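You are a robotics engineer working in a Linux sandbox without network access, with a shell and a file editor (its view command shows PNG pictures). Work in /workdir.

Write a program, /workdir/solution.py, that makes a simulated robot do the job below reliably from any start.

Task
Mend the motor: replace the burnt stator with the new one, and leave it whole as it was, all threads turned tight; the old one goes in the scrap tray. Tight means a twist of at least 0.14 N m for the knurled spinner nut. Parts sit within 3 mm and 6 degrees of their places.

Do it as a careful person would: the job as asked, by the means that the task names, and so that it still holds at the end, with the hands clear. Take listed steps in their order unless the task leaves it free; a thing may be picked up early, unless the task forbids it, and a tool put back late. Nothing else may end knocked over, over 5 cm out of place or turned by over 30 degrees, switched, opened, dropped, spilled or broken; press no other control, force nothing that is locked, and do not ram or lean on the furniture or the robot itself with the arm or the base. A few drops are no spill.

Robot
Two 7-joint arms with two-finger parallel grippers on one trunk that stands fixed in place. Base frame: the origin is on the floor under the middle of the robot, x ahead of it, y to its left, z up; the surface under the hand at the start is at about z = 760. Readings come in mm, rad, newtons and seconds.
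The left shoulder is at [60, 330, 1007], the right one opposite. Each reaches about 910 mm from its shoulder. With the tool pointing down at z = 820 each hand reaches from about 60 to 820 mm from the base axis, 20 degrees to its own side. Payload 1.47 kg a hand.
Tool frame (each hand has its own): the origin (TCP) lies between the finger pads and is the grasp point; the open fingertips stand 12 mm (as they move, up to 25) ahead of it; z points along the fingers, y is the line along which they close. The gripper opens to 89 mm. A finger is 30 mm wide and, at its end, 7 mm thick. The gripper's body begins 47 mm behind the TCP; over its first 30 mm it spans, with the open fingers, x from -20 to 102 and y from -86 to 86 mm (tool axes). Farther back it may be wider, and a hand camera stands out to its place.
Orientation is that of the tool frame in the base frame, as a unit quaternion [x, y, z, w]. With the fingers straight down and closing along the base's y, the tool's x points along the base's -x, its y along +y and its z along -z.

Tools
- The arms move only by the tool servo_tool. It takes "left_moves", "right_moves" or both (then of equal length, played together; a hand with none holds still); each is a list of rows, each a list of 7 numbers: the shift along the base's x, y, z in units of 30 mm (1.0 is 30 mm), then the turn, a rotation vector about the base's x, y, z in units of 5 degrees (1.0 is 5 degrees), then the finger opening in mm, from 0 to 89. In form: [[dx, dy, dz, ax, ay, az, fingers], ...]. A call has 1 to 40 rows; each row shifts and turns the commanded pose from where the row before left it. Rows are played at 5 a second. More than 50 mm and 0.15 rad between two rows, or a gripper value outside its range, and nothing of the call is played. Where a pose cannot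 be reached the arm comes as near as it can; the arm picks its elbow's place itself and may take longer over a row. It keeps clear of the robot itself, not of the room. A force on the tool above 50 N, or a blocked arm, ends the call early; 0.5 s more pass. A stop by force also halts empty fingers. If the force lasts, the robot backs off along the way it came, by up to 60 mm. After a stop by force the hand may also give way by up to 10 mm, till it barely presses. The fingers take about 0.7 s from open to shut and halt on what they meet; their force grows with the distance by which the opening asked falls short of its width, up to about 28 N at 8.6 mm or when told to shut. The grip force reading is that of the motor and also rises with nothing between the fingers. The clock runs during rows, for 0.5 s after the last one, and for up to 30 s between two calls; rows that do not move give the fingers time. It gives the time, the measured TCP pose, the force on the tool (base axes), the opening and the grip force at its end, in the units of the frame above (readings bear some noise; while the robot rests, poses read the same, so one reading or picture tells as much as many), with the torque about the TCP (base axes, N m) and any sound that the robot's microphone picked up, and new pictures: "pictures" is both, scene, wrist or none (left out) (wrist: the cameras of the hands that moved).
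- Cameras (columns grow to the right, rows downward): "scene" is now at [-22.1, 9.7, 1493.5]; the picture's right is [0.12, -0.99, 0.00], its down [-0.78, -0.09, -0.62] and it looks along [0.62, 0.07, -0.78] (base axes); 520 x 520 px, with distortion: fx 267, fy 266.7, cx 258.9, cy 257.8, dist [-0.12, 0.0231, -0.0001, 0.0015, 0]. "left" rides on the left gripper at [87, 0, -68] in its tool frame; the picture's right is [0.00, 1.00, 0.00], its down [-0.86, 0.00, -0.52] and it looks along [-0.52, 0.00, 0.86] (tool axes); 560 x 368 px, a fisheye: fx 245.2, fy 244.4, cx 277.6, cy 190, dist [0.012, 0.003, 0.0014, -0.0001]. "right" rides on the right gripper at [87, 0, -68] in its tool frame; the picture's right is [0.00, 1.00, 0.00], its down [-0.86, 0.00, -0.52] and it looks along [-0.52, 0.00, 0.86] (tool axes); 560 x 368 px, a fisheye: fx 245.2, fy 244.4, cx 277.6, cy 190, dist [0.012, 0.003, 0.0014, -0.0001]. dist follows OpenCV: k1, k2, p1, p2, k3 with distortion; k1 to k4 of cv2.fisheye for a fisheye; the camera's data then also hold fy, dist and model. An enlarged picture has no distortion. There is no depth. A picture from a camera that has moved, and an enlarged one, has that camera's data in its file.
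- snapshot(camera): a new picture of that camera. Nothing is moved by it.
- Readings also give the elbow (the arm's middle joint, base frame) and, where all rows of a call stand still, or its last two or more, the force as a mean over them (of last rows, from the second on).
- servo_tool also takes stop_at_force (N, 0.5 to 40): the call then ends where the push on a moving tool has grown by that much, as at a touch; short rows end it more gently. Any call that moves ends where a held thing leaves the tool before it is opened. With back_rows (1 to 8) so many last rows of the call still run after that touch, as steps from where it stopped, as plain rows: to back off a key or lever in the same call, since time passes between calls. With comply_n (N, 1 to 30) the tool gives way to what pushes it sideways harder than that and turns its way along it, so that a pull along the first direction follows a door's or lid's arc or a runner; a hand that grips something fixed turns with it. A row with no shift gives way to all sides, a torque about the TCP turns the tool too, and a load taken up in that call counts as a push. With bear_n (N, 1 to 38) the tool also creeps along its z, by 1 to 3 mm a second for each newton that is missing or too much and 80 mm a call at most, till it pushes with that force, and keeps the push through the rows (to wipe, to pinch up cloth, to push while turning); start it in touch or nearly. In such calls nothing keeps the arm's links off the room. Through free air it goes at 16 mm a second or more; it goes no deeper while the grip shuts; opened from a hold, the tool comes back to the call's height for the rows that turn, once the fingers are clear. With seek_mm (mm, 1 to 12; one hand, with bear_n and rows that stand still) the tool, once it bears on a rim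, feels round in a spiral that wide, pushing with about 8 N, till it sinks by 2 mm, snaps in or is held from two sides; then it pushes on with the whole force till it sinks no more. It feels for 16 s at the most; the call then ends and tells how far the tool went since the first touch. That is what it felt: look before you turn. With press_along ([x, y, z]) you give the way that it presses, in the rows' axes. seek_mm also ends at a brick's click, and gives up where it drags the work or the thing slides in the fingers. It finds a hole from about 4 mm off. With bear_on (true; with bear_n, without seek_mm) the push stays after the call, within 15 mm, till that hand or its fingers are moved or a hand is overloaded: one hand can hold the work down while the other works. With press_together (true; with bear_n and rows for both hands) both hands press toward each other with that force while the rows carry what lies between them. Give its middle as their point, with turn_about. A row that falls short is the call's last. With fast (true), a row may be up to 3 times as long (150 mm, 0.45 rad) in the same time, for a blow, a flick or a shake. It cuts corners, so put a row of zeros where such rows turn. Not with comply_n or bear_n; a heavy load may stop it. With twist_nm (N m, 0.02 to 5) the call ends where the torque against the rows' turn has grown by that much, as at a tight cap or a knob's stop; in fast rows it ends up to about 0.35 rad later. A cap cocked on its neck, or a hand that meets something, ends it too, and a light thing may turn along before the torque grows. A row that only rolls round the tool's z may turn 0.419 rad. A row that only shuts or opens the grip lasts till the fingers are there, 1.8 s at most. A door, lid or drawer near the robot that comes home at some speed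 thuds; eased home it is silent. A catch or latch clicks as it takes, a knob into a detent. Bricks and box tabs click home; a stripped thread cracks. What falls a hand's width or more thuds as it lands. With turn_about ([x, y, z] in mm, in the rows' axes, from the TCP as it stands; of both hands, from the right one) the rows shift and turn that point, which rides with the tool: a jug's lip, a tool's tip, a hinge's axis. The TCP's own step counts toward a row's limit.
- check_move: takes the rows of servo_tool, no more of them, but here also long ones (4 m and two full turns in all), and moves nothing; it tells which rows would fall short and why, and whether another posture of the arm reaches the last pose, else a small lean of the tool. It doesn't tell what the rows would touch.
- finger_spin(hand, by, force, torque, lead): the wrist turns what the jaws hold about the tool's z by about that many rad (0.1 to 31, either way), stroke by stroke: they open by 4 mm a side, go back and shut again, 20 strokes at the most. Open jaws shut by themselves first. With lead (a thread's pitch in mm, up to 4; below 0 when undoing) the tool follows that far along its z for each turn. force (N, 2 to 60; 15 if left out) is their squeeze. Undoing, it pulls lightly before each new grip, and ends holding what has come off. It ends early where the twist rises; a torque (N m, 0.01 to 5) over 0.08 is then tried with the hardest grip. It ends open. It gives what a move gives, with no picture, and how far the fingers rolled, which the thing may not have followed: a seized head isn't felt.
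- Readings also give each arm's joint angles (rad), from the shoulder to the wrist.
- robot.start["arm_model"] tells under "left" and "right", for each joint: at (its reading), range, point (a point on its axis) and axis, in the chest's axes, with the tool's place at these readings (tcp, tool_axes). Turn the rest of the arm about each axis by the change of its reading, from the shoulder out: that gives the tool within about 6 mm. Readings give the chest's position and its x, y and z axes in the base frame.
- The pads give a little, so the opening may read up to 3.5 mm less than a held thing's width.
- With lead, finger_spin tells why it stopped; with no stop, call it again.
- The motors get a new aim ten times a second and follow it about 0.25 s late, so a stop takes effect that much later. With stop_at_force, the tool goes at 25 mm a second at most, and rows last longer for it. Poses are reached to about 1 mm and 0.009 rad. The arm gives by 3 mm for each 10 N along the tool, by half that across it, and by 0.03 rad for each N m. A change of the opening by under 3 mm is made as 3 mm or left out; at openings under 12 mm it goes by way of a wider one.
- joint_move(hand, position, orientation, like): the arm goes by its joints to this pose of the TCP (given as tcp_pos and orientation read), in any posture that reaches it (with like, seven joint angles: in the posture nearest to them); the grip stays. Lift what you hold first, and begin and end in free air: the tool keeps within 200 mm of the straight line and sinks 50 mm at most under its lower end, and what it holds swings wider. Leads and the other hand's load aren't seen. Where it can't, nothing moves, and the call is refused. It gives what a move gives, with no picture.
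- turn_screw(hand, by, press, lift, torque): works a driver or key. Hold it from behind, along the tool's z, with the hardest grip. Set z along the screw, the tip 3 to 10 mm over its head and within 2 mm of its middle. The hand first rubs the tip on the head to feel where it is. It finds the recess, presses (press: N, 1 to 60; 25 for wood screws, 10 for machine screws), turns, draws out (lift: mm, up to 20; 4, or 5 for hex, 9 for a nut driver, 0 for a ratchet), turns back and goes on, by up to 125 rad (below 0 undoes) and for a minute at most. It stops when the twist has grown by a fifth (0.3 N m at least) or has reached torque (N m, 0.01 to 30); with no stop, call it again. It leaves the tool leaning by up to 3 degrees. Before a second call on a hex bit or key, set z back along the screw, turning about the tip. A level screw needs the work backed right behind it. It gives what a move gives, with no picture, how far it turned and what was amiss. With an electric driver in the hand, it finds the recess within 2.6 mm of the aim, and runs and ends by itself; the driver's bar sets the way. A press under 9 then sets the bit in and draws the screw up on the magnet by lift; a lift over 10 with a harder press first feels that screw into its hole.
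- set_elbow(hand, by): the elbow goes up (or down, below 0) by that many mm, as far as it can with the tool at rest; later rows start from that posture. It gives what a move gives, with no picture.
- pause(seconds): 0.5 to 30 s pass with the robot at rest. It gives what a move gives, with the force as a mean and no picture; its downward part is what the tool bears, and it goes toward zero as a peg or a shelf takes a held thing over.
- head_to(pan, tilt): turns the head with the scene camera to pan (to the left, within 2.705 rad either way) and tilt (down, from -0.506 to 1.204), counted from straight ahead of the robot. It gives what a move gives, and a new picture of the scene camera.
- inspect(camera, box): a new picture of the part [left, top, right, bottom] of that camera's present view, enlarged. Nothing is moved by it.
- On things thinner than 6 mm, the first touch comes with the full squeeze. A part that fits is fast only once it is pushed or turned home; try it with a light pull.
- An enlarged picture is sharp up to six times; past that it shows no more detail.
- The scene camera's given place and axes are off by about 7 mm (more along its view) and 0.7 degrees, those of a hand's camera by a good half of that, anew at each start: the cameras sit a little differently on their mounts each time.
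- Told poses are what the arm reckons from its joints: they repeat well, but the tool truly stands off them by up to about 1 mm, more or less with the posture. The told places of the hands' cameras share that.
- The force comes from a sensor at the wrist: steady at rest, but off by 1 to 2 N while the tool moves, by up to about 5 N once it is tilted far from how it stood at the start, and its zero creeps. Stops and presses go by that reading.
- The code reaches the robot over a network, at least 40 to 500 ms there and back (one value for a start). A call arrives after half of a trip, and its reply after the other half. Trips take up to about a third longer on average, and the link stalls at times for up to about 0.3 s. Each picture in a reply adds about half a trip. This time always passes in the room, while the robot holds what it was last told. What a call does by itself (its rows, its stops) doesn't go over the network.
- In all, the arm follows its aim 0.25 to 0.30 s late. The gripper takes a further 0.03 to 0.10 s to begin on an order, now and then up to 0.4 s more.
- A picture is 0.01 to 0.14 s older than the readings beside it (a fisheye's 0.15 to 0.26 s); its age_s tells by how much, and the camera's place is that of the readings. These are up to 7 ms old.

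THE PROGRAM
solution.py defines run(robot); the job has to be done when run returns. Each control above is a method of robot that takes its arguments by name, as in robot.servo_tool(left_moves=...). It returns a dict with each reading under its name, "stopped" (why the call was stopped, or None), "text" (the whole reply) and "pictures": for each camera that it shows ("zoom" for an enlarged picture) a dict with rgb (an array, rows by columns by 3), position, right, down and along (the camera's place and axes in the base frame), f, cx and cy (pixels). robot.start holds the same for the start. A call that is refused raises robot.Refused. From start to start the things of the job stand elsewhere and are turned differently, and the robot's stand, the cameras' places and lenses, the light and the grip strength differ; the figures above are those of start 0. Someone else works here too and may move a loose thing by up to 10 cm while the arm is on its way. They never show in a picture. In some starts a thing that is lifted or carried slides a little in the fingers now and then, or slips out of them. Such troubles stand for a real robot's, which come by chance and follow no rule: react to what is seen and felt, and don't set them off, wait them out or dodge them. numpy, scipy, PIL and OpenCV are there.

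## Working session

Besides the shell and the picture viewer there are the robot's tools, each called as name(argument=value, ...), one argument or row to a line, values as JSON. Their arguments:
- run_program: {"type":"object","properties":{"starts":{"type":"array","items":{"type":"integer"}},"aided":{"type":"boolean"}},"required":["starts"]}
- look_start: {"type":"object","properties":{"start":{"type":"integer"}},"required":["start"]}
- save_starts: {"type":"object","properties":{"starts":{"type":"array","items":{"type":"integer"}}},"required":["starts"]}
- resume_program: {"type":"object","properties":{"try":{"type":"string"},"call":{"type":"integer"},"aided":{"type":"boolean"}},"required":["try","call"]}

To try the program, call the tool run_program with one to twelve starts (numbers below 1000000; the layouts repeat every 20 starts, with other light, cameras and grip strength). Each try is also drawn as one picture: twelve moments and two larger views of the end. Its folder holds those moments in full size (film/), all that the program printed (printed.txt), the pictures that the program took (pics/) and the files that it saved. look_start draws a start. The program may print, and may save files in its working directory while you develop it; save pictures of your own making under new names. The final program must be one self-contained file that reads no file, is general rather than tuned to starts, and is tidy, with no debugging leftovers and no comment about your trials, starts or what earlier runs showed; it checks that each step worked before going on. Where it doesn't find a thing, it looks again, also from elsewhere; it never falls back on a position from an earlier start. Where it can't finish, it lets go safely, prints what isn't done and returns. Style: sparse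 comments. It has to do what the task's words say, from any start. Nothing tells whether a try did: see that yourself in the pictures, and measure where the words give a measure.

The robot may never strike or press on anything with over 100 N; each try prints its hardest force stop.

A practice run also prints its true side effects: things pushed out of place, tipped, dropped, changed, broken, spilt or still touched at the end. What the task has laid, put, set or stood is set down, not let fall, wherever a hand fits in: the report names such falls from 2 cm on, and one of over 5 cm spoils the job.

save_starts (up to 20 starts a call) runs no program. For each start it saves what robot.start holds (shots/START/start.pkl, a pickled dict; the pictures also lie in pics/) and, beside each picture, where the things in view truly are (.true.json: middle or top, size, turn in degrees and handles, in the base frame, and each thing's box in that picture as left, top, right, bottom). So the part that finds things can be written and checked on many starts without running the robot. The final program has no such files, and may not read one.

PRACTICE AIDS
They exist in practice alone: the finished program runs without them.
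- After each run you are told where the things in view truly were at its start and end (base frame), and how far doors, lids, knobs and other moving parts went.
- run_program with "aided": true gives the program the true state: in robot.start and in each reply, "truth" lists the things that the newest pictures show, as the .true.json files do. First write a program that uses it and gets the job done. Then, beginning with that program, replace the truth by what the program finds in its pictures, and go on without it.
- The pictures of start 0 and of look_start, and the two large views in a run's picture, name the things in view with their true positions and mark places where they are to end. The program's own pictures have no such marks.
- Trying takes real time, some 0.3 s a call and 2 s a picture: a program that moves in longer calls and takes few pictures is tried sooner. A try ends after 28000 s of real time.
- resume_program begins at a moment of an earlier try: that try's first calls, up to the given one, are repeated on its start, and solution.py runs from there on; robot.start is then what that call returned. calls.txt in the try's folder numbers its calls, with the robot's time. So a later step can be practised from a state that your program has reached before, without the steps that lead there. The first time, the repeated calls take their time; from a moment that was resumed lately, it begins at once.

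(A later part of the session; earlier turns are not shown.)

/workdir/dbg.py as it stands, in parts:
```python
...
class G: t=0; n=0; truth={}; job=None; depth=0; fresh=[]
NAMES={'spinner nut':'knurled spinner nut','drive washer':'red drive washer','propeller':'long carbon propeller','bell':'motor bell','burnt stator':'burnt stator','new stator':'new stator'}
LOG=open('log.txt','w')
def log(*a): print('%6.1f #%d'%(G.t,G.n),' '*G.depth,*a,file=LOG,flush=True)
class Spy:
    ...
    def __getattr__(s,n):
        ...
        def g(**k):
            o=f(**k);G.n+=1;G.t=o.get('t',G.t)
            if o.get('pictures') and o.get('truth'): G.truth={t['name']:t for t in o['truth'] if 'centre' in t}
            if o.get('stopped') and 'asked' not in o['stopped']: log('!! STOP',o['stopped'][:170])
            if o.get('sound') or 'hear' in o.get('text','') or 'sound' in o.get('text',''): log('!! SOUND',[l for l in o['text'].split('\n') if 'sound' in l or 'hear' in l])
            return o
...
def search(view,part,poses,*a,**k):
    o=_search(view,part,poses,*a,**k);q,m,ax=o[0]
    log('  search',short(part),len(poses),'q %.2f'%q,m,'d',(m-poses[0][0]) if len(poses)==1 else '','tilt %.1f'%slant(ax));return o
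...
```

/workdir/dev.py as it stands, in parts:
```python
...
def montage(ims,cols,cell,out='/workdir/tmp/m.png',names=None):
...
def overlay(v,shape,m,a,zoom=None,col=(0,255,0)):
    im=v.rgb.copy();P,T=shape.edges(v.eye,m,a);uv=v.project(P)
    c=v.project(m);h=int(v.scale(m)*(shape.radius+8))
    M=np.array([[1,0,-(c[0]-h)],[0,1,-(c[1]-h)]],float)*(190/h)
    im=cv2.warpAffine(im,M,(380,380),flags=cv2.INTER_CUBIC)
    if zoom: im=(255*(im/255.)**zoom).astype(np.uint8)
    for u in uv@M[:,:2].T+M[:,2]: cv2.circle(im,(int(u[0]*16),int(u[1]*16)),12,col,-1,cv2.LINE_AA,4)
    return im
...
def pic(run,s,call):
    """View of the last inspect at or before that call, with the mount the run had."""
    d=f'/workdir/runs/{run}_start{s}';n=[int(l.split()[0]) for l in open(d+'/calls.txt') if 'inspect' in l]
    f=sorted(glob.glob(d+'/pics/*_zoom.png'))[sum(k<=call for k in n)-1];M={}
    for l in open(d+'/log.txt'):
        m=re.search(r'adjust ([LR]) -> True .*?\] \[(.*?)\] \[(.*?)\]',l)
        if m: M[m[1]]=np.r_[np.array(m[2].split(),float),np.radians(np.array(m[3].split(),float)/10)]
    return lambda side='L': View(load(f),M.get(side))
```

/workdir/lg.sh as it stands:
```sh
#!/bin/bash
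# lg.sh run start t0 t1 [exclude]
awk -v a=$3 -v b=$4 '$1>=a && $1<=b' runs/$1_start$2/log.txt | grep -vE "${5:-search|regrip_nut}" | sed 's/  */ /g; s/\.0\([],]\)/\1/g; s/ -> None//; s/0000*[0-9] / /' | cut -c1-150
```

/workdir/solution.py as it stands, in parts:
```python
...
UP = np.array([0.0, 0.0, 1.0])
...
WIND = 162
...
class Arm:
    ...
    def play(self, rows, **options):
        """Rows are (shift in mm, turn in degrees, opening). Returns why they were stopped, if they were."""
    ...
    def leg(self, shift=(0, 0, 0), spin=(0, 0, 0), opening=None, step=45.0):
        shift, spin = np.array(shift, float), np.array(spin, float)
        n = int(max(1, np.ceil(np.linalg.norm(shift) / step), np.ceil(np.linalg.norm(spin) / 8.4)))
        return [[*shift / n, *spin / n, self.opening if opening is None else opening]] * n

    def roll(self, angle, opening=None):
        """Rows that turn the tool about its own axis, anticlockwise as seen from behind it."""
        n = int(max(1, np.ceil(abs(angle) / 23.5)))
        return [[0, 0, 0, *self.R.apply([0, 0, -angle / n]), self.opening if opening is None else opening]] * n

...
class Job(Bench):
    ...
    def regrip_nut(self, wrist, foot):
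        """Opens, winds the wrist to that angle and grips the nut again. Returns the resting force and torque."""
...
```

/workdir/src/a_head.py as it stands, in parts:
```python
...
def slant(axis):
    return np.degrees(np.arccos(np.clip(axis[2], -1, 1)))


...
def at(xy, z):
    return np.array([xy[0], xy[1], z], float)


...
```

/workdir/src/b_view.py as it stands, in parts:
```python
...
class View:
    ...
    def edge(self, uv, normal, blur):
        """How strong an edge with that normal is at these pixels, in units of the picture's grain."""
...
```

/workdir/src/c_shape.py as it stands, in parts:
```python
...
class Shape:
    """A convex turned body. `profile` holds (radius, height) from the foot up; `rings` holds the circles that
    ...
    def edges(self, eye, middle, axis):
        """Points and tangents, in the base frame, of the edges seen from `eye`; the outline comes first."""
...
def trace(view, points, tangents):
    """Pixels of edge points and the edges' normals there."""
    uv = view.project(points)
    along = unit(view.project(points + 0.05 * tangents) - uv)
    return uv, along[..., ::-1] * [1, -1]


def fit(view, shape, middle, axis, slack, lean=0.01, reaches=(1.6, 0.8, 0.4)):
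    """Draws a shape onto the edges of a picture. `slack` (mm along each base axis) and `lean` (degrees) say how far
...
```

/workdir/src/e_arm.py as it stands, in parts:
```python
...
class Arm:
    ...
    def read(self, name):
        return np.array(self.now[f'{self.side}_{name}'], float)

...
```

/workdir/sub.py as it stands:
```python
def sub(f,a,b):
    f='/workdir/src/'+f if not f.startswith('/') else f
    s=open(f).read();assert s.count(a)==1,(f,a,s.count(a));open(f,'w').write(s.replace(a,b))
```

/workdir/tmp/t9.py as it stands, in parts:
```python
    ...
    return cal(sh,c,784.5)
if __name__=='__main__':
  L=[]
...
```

View /workdir/tmp/m.png

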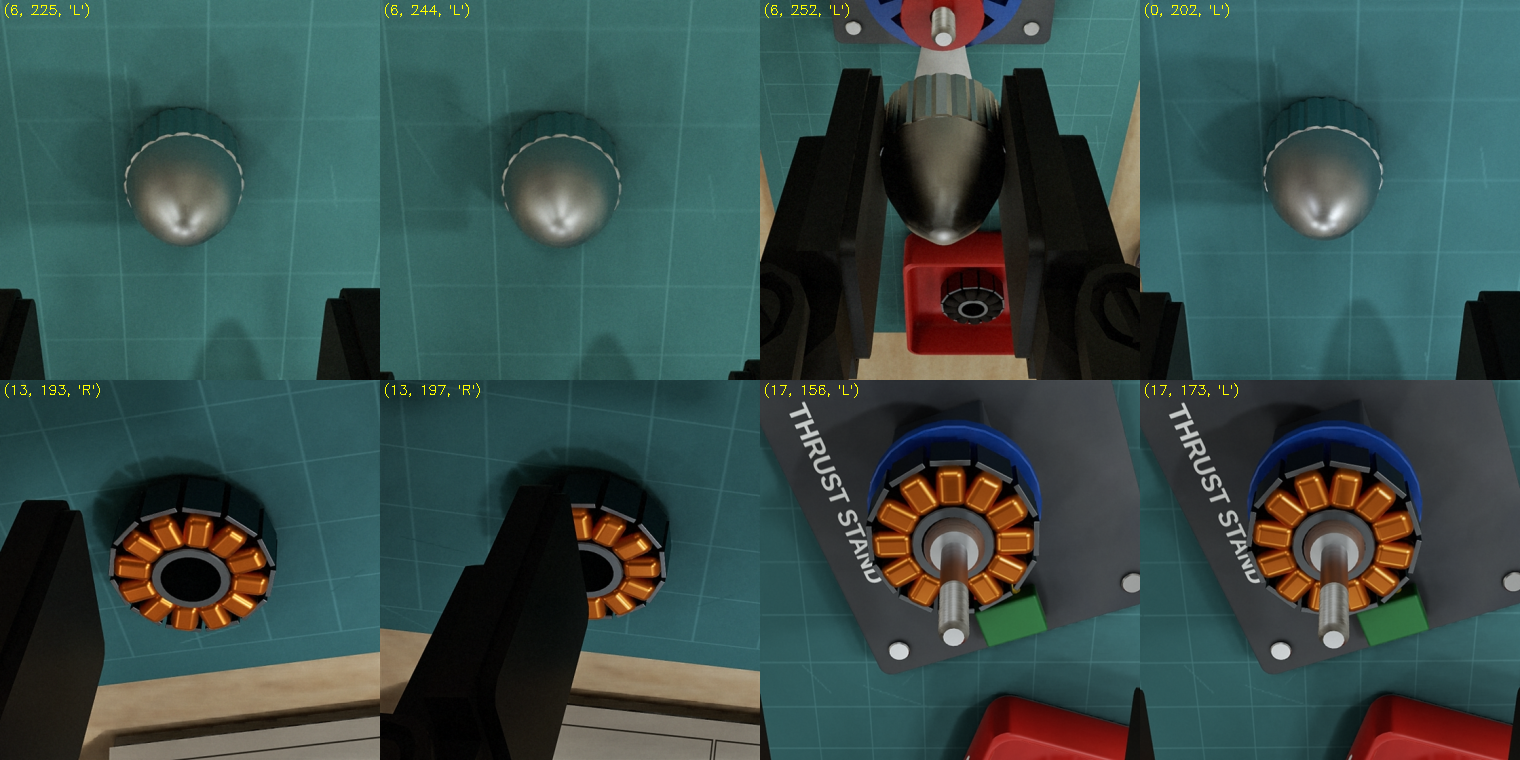

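```bash
cd /workdir && ./lg.sh 016 17 0 236 | grep -E "on_shaft|adjust|grasp"; ./lg.sh 016 17 305 382 | cut -c1-110 | head -24
```

```text
 7.9 #4 adjust L -> True 1 [4] [ 0. 2.6 -4.6] [-1. 1. 0.6] [558.6 147.6] 0.33
 10.2 #7 adjust L -> True 2 [4, 4] [ 0. 2.7 -4.7] [-0.7 0.7 0.3] [558.9 147.5] 0.36
 14.0 #10 adjust L -> True 3 [4, 4, 4] [ 1.7 2.3 -5. ] [-0.6 1.1 0. ] [557. 146.9] 0.36
 22.3 #16 adjust L -> True 3 [4, 4, 4] [ 1.7 2.7 -5.6] [-0.6 1.1 0.1] [557. 146.9] 0.36
 145.9 #81 on_shaft washer -> -0.57 [558.9 148.6] yaw 0.0 T ([559, 148, 859], -71, 0)
 151.9 #85 grasp L washer w 21.6 yaw -90 off [ 0.1 0. 21.8]
 163.8 #93 on_shaft propeller -> -0.42 [559. 148.6] yaw 109.8 T ([559, 148, 849], -71, 0)
 170.8 #97 grasp L propeller w 22.1 yaw -70 off [-0.1 -0. 21.3]
 182.8 #105 on_shaft bell -> -0.21 [558.9 148.6] yaw -13.7 T ([559, 148, 831], -72, 0)
 191.4 #109 grasp L bell w 46.7 yaw -90 off [ 0.4 -0. 18.8]
 209.0 #120 on_shaft burnt -> -0.49 [558.8 148.4] yaw -11.4 T ([559, 148, 828], -72, 0)
 216.7 #124 grasp L burnt w 40.0 yaw -90 off [ 0.4 -0. 18.5]
 305.4 #190 on_shaft bell -> 0.64 [558.8 148.6] yaw -17.1 T ([558, 147, 831], -75, 0)
 305.4 #190 > mount propeller
 309.2 #193 examine L propeller -> True [592.6 359.3 775.3] yaw 90.4 tilt 0.0 T ([592, 358, 774], -90, 0)
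 312.5 #195 lower -> 0.10 [592.1 359.7 796.3] [ 0.2 0.5 -0.3]
 314.7 #197 grasp L propeller w 22.1 yaw -90 off [-0.4 0. 21. ]
 318.9 #201 regard L -> False [-3.1 -0.1 23. ] tilt 0.7 w 22.1 pos [558. 149.1 928.2] T ([558, 147, 906], -90,
 318.9 #201 > set_aside propeller
 318.9 #201 > put L [592.5 358.8 769.8]
 325.0 #203 lower -> -2.12 [591.8 362.4 796.2] [-0.2 0.2 0.3]
 329.0 #207 examine L propeller -> True [591.5 361.9 775.3] yaw 90.0 tilt 0.0 T ([591, 361, 774], -91, 0)
 332.3 #209 lower -> -0.80 [591.7 361.8 795.4] [ 0. 0.5 -0.1]
 334.5 #211 grasp L propeller w 22.1 yaw -90 off [ 0.1 -0. 20.2]
 338.7 #215 regard L -> True [-1.9 0.1 22.6] tilt 0.7 w 22.1 pos [559.2 148.6 927.8] T ([559, 148, 907], -90, 
 341.3 #217 lower -> 26.49 [559.3 151. 899.4] [-0.1 0.6 0.4]
 344.8 #219 wiggle 0.9 [559. 150.2 899.4] [ 0.9 -0.4 2.9]
 345.7 #220 lower -> 26.49 [558.9 150.3 899.4] [0.1 0.5 0.5]
 349.1 #222 wiggle 1.45 [558.7 150.5 899.2] [ 0.7 -0.6 3.5]
 350.1 #223 lower -> 26.30 [558.4 150.8 899.2] [-0.3 0.5 0.8]
 353.5 #225 wiggle 2.0 [558.5 149.2 896.9] [ 1.7 -2.6 -1. ]
 355.1 #226 lower -> 12.69 [558.5 149.3 885.6] [ 1.3 -2.2 -1.1]
 358.7 #228 wiggle 0.9 [558.4 149.1 884.4] [ 2. -4.3 -0.8]
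 359.7 #229 lower -> 10.39 [558.7 149.1 883.3] [ 0.9 -2.1 0. ]
 363.1 #231 wiggle 0.9 [558.8 149.3 883.2] [ 0.2 -4.3 3.8]
 364.2 #232 lower -> 10.39 [558.7 149.3 883.3] [ 0.7 -2.4 0.8]
```

```bash
cd /workdir && ./lg.sh 016 17 20 146 search | cut -c1-110; ./lg.sh 016 17 460 560 search | cut -c1-110; sed -n 17,32p runs/016_start17/calls.txt | tr '\n' ';'; ls runs/016_start17/film
```

```text
 22.3 #16 feel_nut -> 891.78
 22.3 #16 adjust L -> True 3 [4, 4, 4] [ 1.7 2.7 -5.6] [-0.6 1.1 0.1] [557. 146.9] 0.36
 22.3 #16 > unscrew nut
 30.0 #20 regrip_nut -> (-0.20,0.01) [556.6 146.1 890. ] [ 1.4 -2.1 -0.1] 23.9
 42.2 #26 regrip_nut -> (0.00,0.01) [557.7 147. 892. ] [-0.5 0.5 0.7] 23.2
 52.0 #31 regrip_nut -> (0.00,0.02) [557.9 147.3 893. ] [ 0.1 -0.2 0.2] 23.2
 62.0 #36 regrip_nut -> (0.10,0.02) [557.8 147.3 893.4] [ 1.4 -1.3 0. ] 23.2
 72.2 #41 regrip_nut -> (0.20,0.01) [557.2 145.8 893.5] [ 2. -2.1 0.1] 23.7
 82.3 #46 regrip_nut -> (0.20,0.03) [557.6 145.7 894.4] [ 2.1 -2.2 0. ] 23.7
 92.4 #51 regrip_nut -> (0.10,0.01) [557.9 146.5 896.2] [ 2.1 -1.9 0.1] 23.2
 103.3 #56 regrip_nut -> (1.30,0.02) [557.1 146.6 899. ] [ 5.3 -8. 1.6] 23.2
 114.5 #62 regrip_nut -> (0.00,0.02) [557.6 146. 896.5] [ 2.1 -1.9 -0.2] 23.2
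 126.7 #69 regrip_nut -> (1.20,0.04) [561.6 144.9 900.1] [ 6. -6.6 2.1] 23.2
 132.4 #72 > set_aside nut
 132.4 #72 > put L [501.1 296.5 769.8]
 140.5 #76 lower -> 1.74 [501.2 296.9 798.2] [-0.3 0.3 0.4]
 142.1 #77 > set_aside washer
 145.9 #81 on_shaft washer -> -0.57 [558.9 148.6] yaw 0.0 T ([559, 148, 859], -71, 0)
 461.1 #310 regard L -> True [-2.3 0.3 14.9] tilt 2.6 w 23.2 pos [558.7 149.1 927.6] T ([558, 148, 914], 75, 0
 465.6 #313 lower -> -1.71 [557.3 149.9 896.9] [ 2.9 -0.6 -2.6]
 465.6 #313 thread nut -> -1.64 [557.3 149.9 896.9] [ 2.9 -0.6 -2.6]
 483.0 #320 regrip_nut -> (0.00,0.04) [558.9 148.9 895.9] [2.1 1.9 0. ] 23.9
 493.5 #325 regrip_nut -> (0.10,0.04) [559.2 148.7 895. ] [2.2 1.7 0.1] 23.2
 503.8 #330 regrip_nut -> (0.00,0.03) [559. 148.7 893.8] [2.3 1.9 0. ] 23.9
 513.9 #335 regrip_nut -> (0.00,0.04) [559.2 148.9 893.5] [1.7 1.6 0.1] 23.2
 524.0 #340 regrip_nut -> (0.20,0.03) [559.4 148.7 893.3] [0.8 0.8 0.3] 23.9
 534.0 #345 regrip_nut -> (0.10,0.05) [559.2 148.5 891.5] [2.1 1.9 0.1] 23.2
 541.4 #351 tighten -> 0.28
 551.5 #357 feel_nut -> 891.18
17 23.8 s servo_tool;18 26.8 s servo_tool;19 29.0 s servo_tool;20 30.0 s servo_tool;21 33.8 s servo_tool;22 34.6 s servo_tool;23 36.8 s servo_tool;24 40.4 s servo_tool;25 41.2 s servo_tool;26 42.2 s servo_tool;27 45.6 s servo_tool;28 46.6 s servo_tool;29 50.1 s servo_tool;30 50.9 s servo_tool;31 52.0 s servo_tool;32 55.4 s servo_tool;00_0s.png
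01_24s.png
02_46s.png
03_81s.png
04_103s.png
05_132s.png
06_167s.png
07_209s.png
08_260s.png
09_359s.png
10_443s.png
11_556s.png
```

View /workdir/runs/016_start17/film.png

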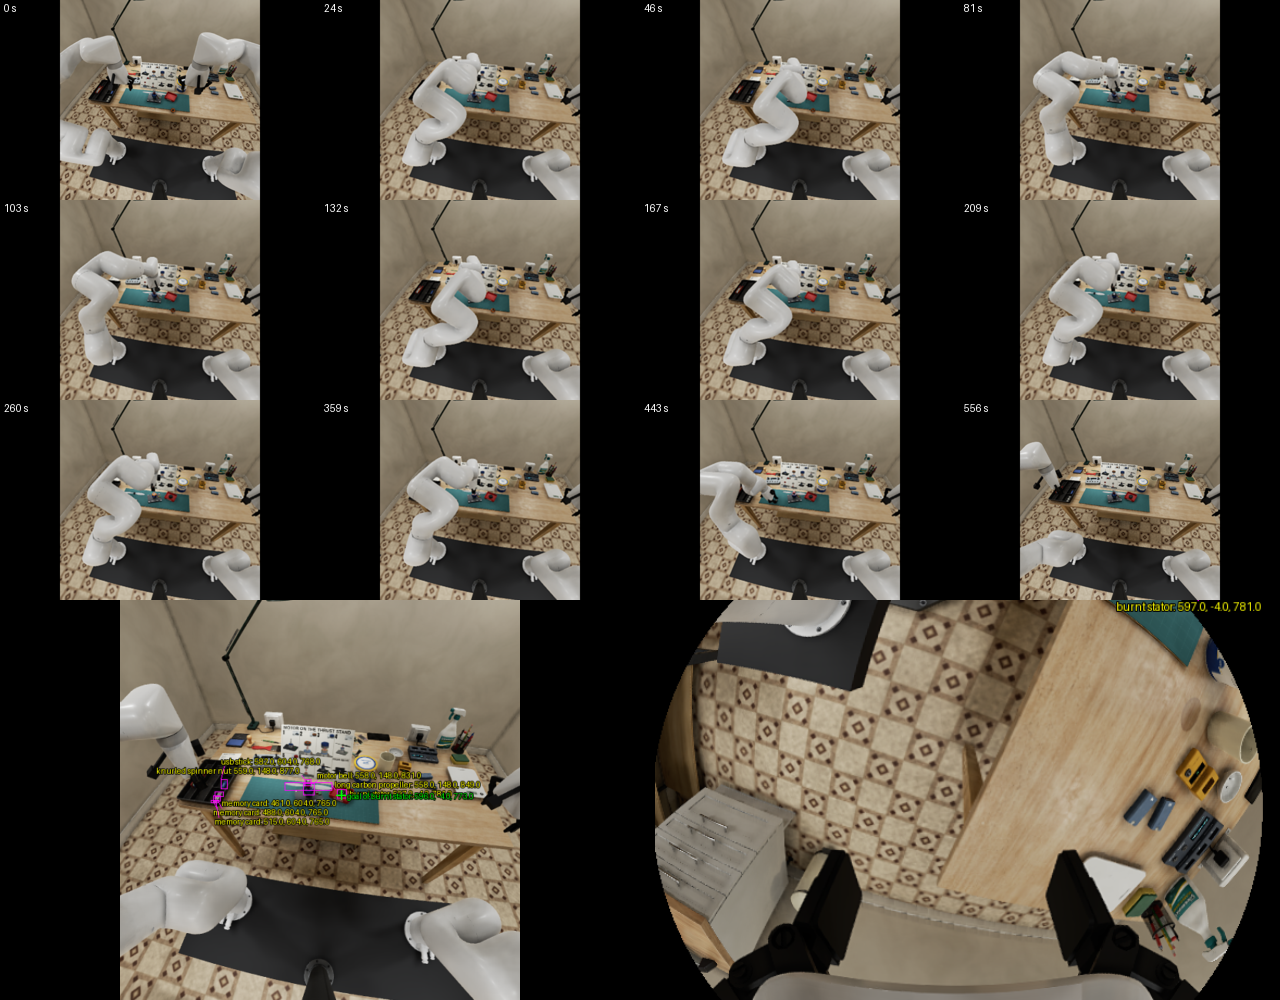

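```bash
cd /workdir && python - <<'E'
from dev import *
fs=sorted(glob.glob('runs/016_start17/film/*.png'));ims=[]
for f in fs[:8]+fs[-1:]:
    im=cv2.imread(f)[...,::-1];h=im.shape[0];ims.append(im[int(.42*h):int(.56*h),int(.40*h):int(.56*h)])
montage(ims,5,260,names=[f[-10:] for f in fs[:8]+fs[-1:]])
E
```

```text
(no output)
```

View /workdir/tmp/m.png

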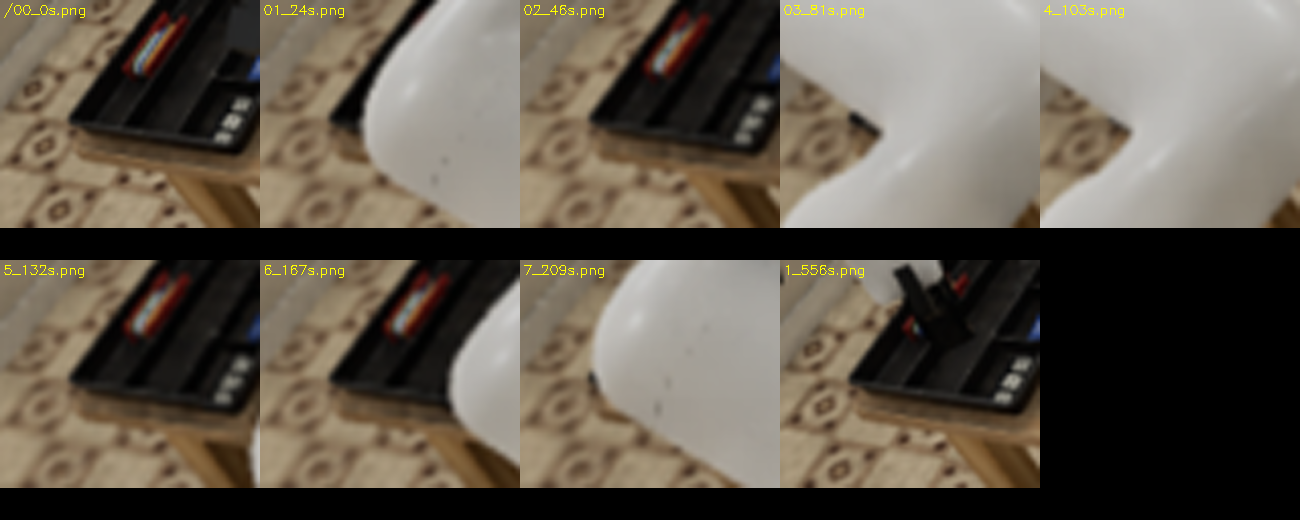

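```bash
cd /workdir && python - <<'E'
from dev import *
fs=sorted(glob.glob('runs/016_start17/film/*.png'));ims=[]
for f in fs[:7]+fs[-1:]:
    im=cv2.imread(f)[...,::-1];h,w=im.shape[:2];ims.append(im[int(.43*h):int(.55*h),int(.49*w-.08*h):int(.49*w+.08*h)])
print(h,w)
montage(ims,4,260,names=[f[-10:] for f in fs[:7]+fs[-1:]])
E
```

```text
400 640
```

View /workdir/tmp/m.png

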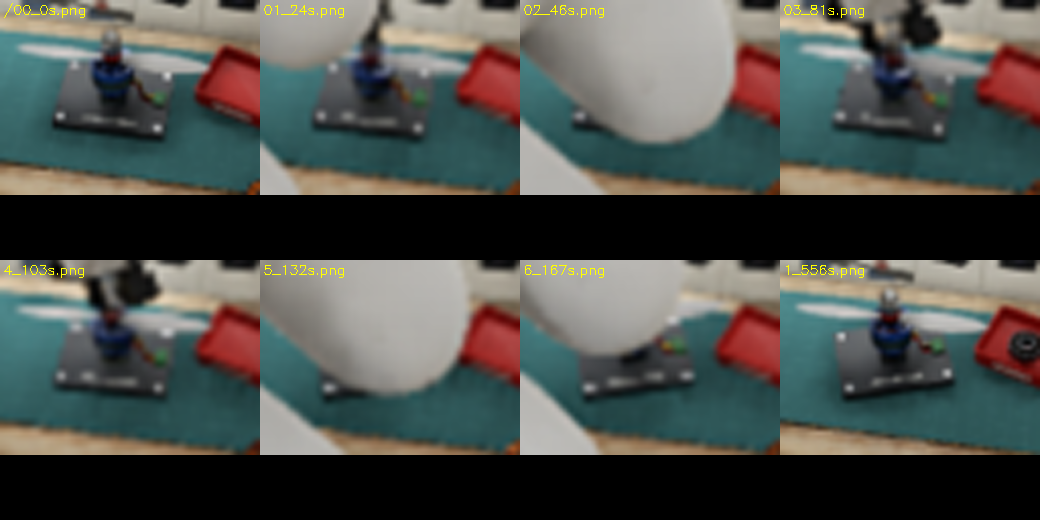

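```bash
cd /workdir && grep -l finger_spin runs/*/solution.py; grep -h finger_spin runs/00*/calls.txt | head -20 | tr '\n' ';'; for f in $(grep -l finger_spin runs/*/calls.txt | head -5); do d=$(dirname $f); echo "== $d"; grep -n "finger_spin" $d/solution.py | cut -c1-160; grep -iE "spin|rolled|stroke" $d/printed.txt | cut -c1-260 | head -8; done
```

```text
runs/004_start0/solution.py
runs/005_start0/solution.py
29 76.8 s finger_spin;29 76.8 s finger_spin;30 139.3 s finger_spin;32 212.9 s finger_spin;34 230.7 s finger_spin;== runs/004_start0
68:    L.r=robot.finger_spin(hand='left',by=-6.28,force=40,lead=-1.0);L.show('spin');print(L.r['text'])
spin t 76.8 p [556.8, 145.3, 890.1] yaw/tilt [-90.81  -0.17   0.49] F [0.0, -0.2, 0.1] M [0.04, -0.01, 0.0] w 36.5 g 0.2 j7 1.765 stop None
fingers rolled: -6.283
strokes: 4
{'new stator': {'name': 'new stator', 'centre': [460.0, 29.0, 777.0], 'size': [41.0, 41.0, 16.0], 'yaw': -173.0, 'tilt': 0, 'foot_top_z': [769.0, 785.0]}, 'motor bell': {'name': 'motor bell', 'centre': [557.0, 146.0, 831.0], 'size': [48.0, 48.0, 25.0], 'yaw': 
== runs/005_start0
59:        L.r=robot.finger_spin(hand='left',by=-20,force=40,lead=-1.0);L.show('spin');extra(L.r)
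spin t 139.3 p [556.5, 145.4, 892.0] yaw/tilt [-18.89   0.15  -0.21] F [0.2, 0.1, 0.1] M [-0.01, 0.03, 0.0] w 35.6 g 0.2 j7 3.039 stop None
    None {'fingers rolled': -13.963, 'strokes': 5}
   TRUTH [('knurled spinner nut', [557.0, 146.0, 880.0], -34.0, 0), ('thrust stand', [557.0, 146.0, 821.0], -90.0, 0)]
spin t 212.9 p [556.9, 144.9, 893.8] yaw/tilt [-39.01  -0.79  -0.52] F [0.4, 0.0, 0.0] M [0.0, 0.06, -0.01] w 35.6 g 0.1 j7 2.761 stop None
    None {'fingers rolled': -15.359, 'strokes': 6}
   TRUTH [('knurled spinner nut', [557.0, 146.0, 883.0], 126.0, 0), ('thrust stand', [557.0, 146.0, 821.0], -90.0, 0)]
spin t 230.7 p [555.7, 145.9, 899.8] yaw/tilt [-39.01  -0.93  -0.45] F [0.1, -0.1, 0.2] M [0.01, 0.02, 0.0] w 23.2 g 27.2 j7 2.768 stop it has come off its thread and is still held
    it has come off its thread and is still held {'fingers rolled': -3.142, 'strokes': 2}
```

```bash
cd /workdir && python - <<'E'
from sub import sub
sub('/workdir/dbg.py',"            if o.get('pictures') and","""            sd='right' if 'right_moves' in k or k.get('hand')=='right' else 'left'
            if n not in('inspect','snapshot'): print('%.1f #%d'%(G.t,G.n),sd[0],n[:5],len(k.get(sd+'_moves',[])),np.array(o[sd+'_tcp_pos']),'F',np.array(o[sd+'_ft_force']),'M',o[sd+'_moment'],'w',o[sd+'_width'],'j7 %.0f'%np.degrees(o[sd+'_joint angles'][6]),'el %.0f'%o[sd+'_elbow'][1],(o['stopped'] or '')[:60],o.get('fingers rolled',''),file=CL,flush=True)
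            if o.get('pictures') and""")
sub('/workdir/dbg.py',"LOG=open('log.txt','w')","LOG=open('log.txt','w');CL=open('cl.txt','w')")
E
cat > tmp/x1.py <<'E'
def run(robot):
    r=Spy(robot);r.start=dict(robot.start);r.start['pictures']={s:robot.snapshot(camera=s)['pictures'][s] for s in('left','right')}
    j=Job(r);a=j.left;j.level=769.8;j.centre=np.array([557.,146.9]);a.opening=0
    foot=94+0.85*6
    for k in range(3):
        if k: j.regrip_nut(-WIND,foot);foot=min(foot+.85,100)
        a.play(a.leg(2*UP))
        for _ in range(6): a.play(a.roll(min(54,WIND-a.wrist)))
        o=r.snapshot(camera='scene');print([(t['name'][:9],t['centre'],t['yaw'],t['tilt']) for t in o['truth'] if 'nut' in t['name'] or 'stand' in t['name']])
E
cat src/*.py dbg.py tmp/x1.py > solution.py
```

```text
(no output)
```

resume_program(
  try="016_start17",
  call=51,
  aided=true,
)

```text
start 17: the program ran to its end; ended at 131 s after 34 calls; force stops 0; side effects: motor nut is still touched; picture: runs/017_start17/film.png
truly, at the start (base frame, mm): new stator middle [448.0, -36.0, 774.0], turned -108.0 degrees; motor bell middle [557.0, 146.0, 831.0], turned -90.0 degrees; long carbon propeller middle [557.0, 146.0, 849.0], turned -90.0 degrees; red drive washer middle [557.0, 146.0, 859.0], turned -90.0 degrees; knurled spinner nut middle [557.0, 146.0, 877.0], turned -90.0 degrees; scrap tray top [596.0, -5.0, 773.0], turned -109.0 degrees; thrust stand middle [557.0, 146.0, 821.0], turned -90.0 degrees; teal kit board middle [557.0, 146.0, 764.0], turned -90.0 degrees; scrap tray middle [596.0, -5.0, 781.0], turned -109.0 degrees; lid middle [734.0, -105.0, 866.0], turned -90.0 degrees
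truly, at the end (base frame, mm): new stator middle [448.0, -36.0, 774.0], turned -107.0 degrees; motor bell middle [555.0, 146.0, 831.0], turned -92.0 degrees; long carbon propeller middle [555.0, 146.0, 849.0], turned -92.0 degrees; red drive washer middle [555.0, 146.0, 859.0], turned -92.0 degrees; knurled spinner nut middle [555.0, 146.0, 885.0], turned 111.0 degrees; burnt stator middle [555.0, 146.0, 828.0], turned -92.0 degrees; scrap tray top [596.0, -5.0, 773.0], turned -109.0 degrees; thrust stand middle [555.0, 145.0, 821.0], turned -92.0 degrees; teal kit board middle [557.0, 146.0, 764.0], turned -90.0 degrees; scrap tray middle [596.0, -5.0, 781.0], turned -109.0 degrees; motor leaflet middle [775.0, 146.0, 875.0], turned -90.0 degrees; lid middle [734.0, -105.0, 866.0], turned -90.0 degrees; propeller tub middle [734.0, -105.0, 814.0], turned -90.0 degrees; drone remote middle [775.0, 430.0, 775.0], turned -83.0 degrees
truly, parts that move: yaw stick turns from 0 (shut) to 25 (open) degrees: -0 at the start, -0 to -0 on the way, -0 at the end; rear left drone arm turns from 0 (shut) to 52 (open) degrees: 52 at the start, 52 to 52 on the way, 52 at the end
[('knurled s', [555.0, 145.0, 883.0], -170.0, 0), ('thrust st', [555.0, 145.0, 821.0], -92.0, 0)]
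[('knurled s', [555.0, 146.0, 885.0], 151.0, 0), ('thrust st', [555.0, 145.0, 821.0], -92.0, 0)]
[('knurled s', [555.0, 146.0, 885.0], 111.0, 1), ('thrust st', [555.0, 145.0, 821.0], -92.0, 0)]
```

```bash
cd /workdir && cut -c1-150 runs/017_start17/cl.txt | sed 's/  */ /g; s/ l servo//'
```

```text
93.4 #1 1 [557.9 146.4 896.2] F [ 4.1 -1.9 -3.6] M [-0.09, -0.09, 0.01] w 23.2 j7 -137 el 238 
94.7 #2 3 [556.5 147.3 896.4] F [-2.9 -0.5 -2.7] M [-0.04, -0.02, -0.01] w 23.2 j7 -86 el 225 
95.9 #3 3 [555.3 146.6 896.8] F [-5.7 0.5 -0.7] M [-0.1, 0.17, 0.0] w 23.2 j7 -36 el 205 
97.1 #4 3 [555.7 143.4 896.8] F [-3.4 -3.6 -2.7] M [-0.06, 0.03, -0.01] w 23.2 j7 13 el 178 
98.3 #5 3 [556.3 142.2 897.1] F [-0.8 -5.9 -2.2] M [-0.32, 0.02, 0.0] w 23.2 j7 61 el 144 
99.5 #6 3 [556.8 143.7 897.3] F [-2. -4.3 -2.4] M [-0.15, -0.09, 0.01] w 23.2 j7 110 el 115 
101.1 #7 3 [557.8 145.4 897.6] F [-0.3 -2.6 -1.1] M [0.02, -0.01, 0.0] w 23.2 j7 158 el 92 
102.2 #9 1 [557.6 147.4 897.8] F [0.1 0.1 0. ] M [-0.02, 0.02, 0.03] w 35.6 j7 158 el 92 
105.8 #10 15 [555.9 147.5 897.8] F [0. 0.3 0. ] M [-0.04, 0.0, 0.02] w 35.6 j7 -135 el 240 
106.6 #11 1 [555.9 147.7 895.7] F [-0.1 0.1 0. ] M [-0.03, 0.0, 0.02] w 35.6 j7 -135 el 239 
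107.8 #12 1 [556.6 146.5 896.1] F [ 1.9 -1.6 -0.1] M [-0.08, -0.05, -0.01] w 23.7 j7 -135 el 239 
108.7 #13 1 [556.6 146.5 896.1] F [ 1.3 -1.7 -1.9] M [-0.12, -0.11, 0.0] w 23.7 j7 -135 el 239 
109.9 #14 3 [555.7 147.3 896.2] F [ 0.5 -2.6 -2.3] M [-0.06, -0.02, 0.0] w 23.7 j7 -84 el 226 
111.1 #15 3 [554.9 147.1 897.3] F [-3.5 -2. -0.1] M [-0.09, 0.02, 0.01] w 23.7 j7 -35 el 206 
112.4 #16 3 [554.6 145.8 897.4] F [-5.2 -3.2 0.4] M [-0.14, 0.08, 0.01] w 23.7 j7 15 el 175 
113.7 #17 3 [555.2 145. 898.2] F [-2.4 -4.7 0.2] M [-0.1, 0.04, 0.02] w 23.7 j7 63 el 142 
114.9 #18 3 [556.3 144.9 898.2] F [ 0.1 -4.5 -0.5] M [-0.15, -0.01, 0.03] w 23.7 j7 112 el 112 
116.1 #19 3 [556.7 146. 899. ] F [ 0.1 -2.7 0. ] M [-0.13, 0.0, 0.01] w 23.7 j7 158 el 91 
117.2 #21 1 [556.3 148.2 897. ] F [-0.2 0.2 0. ] M [-0.03, -0.04, 0.02] w 35.6 j7 158 el 91 
120.8 #22 15 [555.9 147.8 897.7] F [-0.2 0.2 0.2] M [-0.03, -0.03, 0.02] w 35.6 j7 -135 el 240 
121.7 #23 1 [555.9 148. 896.3] F [ 0. 0.2 -0.1] M [-0.04, 0.0, 0.02] w 35.6 j7 -135 el 239 
122.9 #24 1 [556.5 147.3 896.9] F [ 1.8 -1.8 0. ] M [-0.08, -0.04, 0.03] w 23.9 j7 -135 el 239 
123.7 #25 1 [556.4 147. 897.6] F [ 1.7 -2. -0.9] M [-0.08, -0.04, 0.02] w 23.9 j7 -135 el 239 
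124.9 #26 3 [555.7 147.9 898.3] F [-0.6 -0.8 -0.4] M [-0.06, -0.02, 0.01] w 23.9 j7 -84 el 226 
126.2 #27 3 [554.6 147.4 897.7] F [-2.8 -1.3 0. ] M [-0.08, 0.07, 0.03] w 23.9 j7 -34 el 206 
127.7 #28 3 [554.8 145.8 898.2] F [-4.5 -3.1 0.3] M [-0.08, 0.06, 0.02] w 23.9 j7 15 el 176 
128.9 #29 3 [555.5 144.9 898.3] F [-2.9 -4.1 -0.4] M [-0.13, 0.03, 0.03] w 23.9 j7 63 el 142 
130.1 #30 3 [556.5 145.4 898.6] F [-1. -3.9 0. ] M [-0.13, 0.0, 0.02] w 23.9 j7 112 el 113 
131.3 #31 3 [556.4 146.5 898.9] F [ 0. -2.6 0.5] M [-0.09, -0.05, 0.02] w 23.9 j7 158 el 93 
```

```bash
cd /workdir && cat > tmp/t10.py <<'E'
import sys;sys.path.insert(0,'/workdir')
from dev import *
from scipy.optimize import minimize
D=[]
for s in (0,6,13,17):
    L=open(f'runs/016_start{s}/log.txt').read().split('\n')
    lev=[float(l.split('->')[1]) for l in L if 'feel_nut' in l][0]-122
    c=np.array(re.findall(r'\[(.*?)\]',[l for l in L if 'adjust L' in l][-1])[-1].split(),float)
    for k in (7,10): D.append((pic('016',s,k)(),at(c,lev+108),'stand'))
    for l in L:
        n=int(re.search(r'#(\d+)',l)[1]) if '#' in l else 0
        if 'examine L nut -> True' in l and 'tilt 0.0' in l: D.append((pic('016',s,n)(),np.array(re.findall(r'\[(.*?)\]',l)[0].split(),float),'board'))
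        if 'regard L' in l and re.search(r'w 2[34]\.',l):
            p=np.array(re.search(r'pos \[(.*?)\]',l)[1].split(),float);D.append((pic('016',s,n)(),p-[0,0,off],'held'))
        if 'grasp L nut' in l: off=float(re.search(r'off \[(.*?)\]',l)[1].split()[2])
Z=np.array([0.,.15,.3,.45,.6,.72,.82,.9,.96])
def shape(x):
    R,h,r0,a,b=x[:5]
    return Shape([(R,0),(R,h)]+[(r0*(1-t**a)**b,h+(28-h)*t) for t in Z]+[(0,28)],[(x[5],h,0,20)])
def poses(sh): return [fit(v,sh,m,UP,(2,2,.01)) for v,m,_ in D]
def score(x,P):
    sh=shape(x);o=[]
    for (v,_,_),(m,a,_) in zip(D,P):
        uv,n=trace(v,*sh.edges(v.eye,m,a));e=v.edge(uv,n,1.3);o.append(np.mean(e/(e+6)))
    return -np.mean(o)
x=np.array([12.05,11,11.9,1.7,.65,12.1])
if __name__=='__main__':
  for it in range(4):
    P=poses(shape(x));print(x,score(x,P),np.round([p[2] for p in P],2))
    x=minimize(score,x,args=(P,),method='Nelder-Mead',options=dict(initial_simplex=np.vstack([x,x+np.diag([-.2,.5,-.4,.2,.08,-.4])]),maxfev=160)).x
  print(x);sh=shape(x);ims=[]
  for (v,m,k),p in zip(D,poses(sh)):
    f=fit(v,sh,m,UP,4,5,(2.5,1.6,.8,.4));print(k,'firm',p[0]-m,'%.2f'%p[2],'free',f[0]-m,'%.1f %.2f'%(slant(f[1]),f[2]))
    ims.append(overlay(v,sh,p[0],p[1],0.7))
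  montage([ims[i] for i in (1,2,3,6,7,-1)],3,380)
E
rm -f tmp/m.png; python tmp/t10.py
```

```text
[12.05 11.   11.9   1.7   0.65 12.1 ] -0.47664763892180334 [0.62 0.56 0.48 0.5  0.7  0.68 0.39 0.44 0.4  0.37 0.53 0.67 0.62 0.65 0.43 0.5  0.37]
[12.03 11.4  11.76  1.56  0.65 11.9 ] -0.5425919720434018 [0.75 0.69 0.58 0.64 0.71 0.66 0.52 0.57 0.53 0.55 0.72 0.7  0.76 0.69 0.6  0.61 0.57]
[12.07 11.28 11.72  1.61  0.66 11.88] -0.5441918839436418 [0.75 0.69 0.59 0.64 0.74 0.69 0.53 0.56 0.55 0.55 0.72 0.68 0.75 0.7  0.6  0.63 0.54]
[12.08 11.23 11.68  1.62  0.66 11.88] -0.5447533657642432 [0.75 0.68 0.59 0.64 0.75 0.65 0.55 0.57 0.53 0.55 0.73 0.69 0.75 0.68 0.61 0.61 0.54]
[12.09 11.21 11.66  1.64  0.67 11.9 ]
stand firm [0.25 0.91 0.  ] 0.76 free [0.28 0.36 0.8 ] 1.0 0.77
stand firm [-0.33 -0.27  0.  ] 0.69 free [-0.36  0.19  0.58] 0.5 0.72
board firm [ 0.06 -0.35  0.  ] 0.58 free [ 0.   -0.45 -0.27] 1.5 0.57
held firm [-1.34 -0.93  0.  ] 0.65 free [-1.36 -1.13 -0.16] 0.5 0.66
stand firm [0.09 1.05 0.  ] 0.76 free [0.11 0.42 0.96] 0.8 0.76
stand firm [-0.03 -0.97  0.  ] 0.68 free [-0.02 -0.34  1.11] 0.5 0.67
board firm [-0.07 -0.3   0.  ] 0.52 free [-0.2  -1.43 -2.95] 1.8 0.53
held firm [ 0.42 -0.78  0.  ] 0.56 free [ 0.4  -1.46 -0.52] 1.6 0.58
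board firm [-0.04 -0.29  0.  ] 0.53 free [-0.1  -0.89 -1.49] 2.0 0.50
held firm [ 0.07 -1.   -0.  ] 0.55 free [ 0.07 -1.71 -0.62] 0.7 0.58
stand firm [-0.25  0.66  0.  ] 0.74 free [-0.3   0.42  0.42] 0.9 0.73
stand firm [ 0.3  -0.56  0.  ] 0.69 free [0.3  0.03 0.81] 0.9 0.72
stand firm [-0.27  0.67  0.  ] 0.75 free [-0.34  0.18  0.74] 1.1 0.72
stand firm [ 0.14 -0.76  0.  ] 0.70 free [ 0.2  -0.01  1.12] 0.8 0.72
board firm [ 0.11 -0.41 -0.  ] 0.60 free [ 0.17 -1.22 -1.98] 1.8 0.53
board firm [ 0.01 -0.43 -0.  ] 0.62 free [-0.17 -1.13 -1.52] 1.6 0.50
held firm [ 0.36 -0.53 -0.  ] 0.53 free [ 0.38 -1.34 -0.94] 0.3 0.64
```

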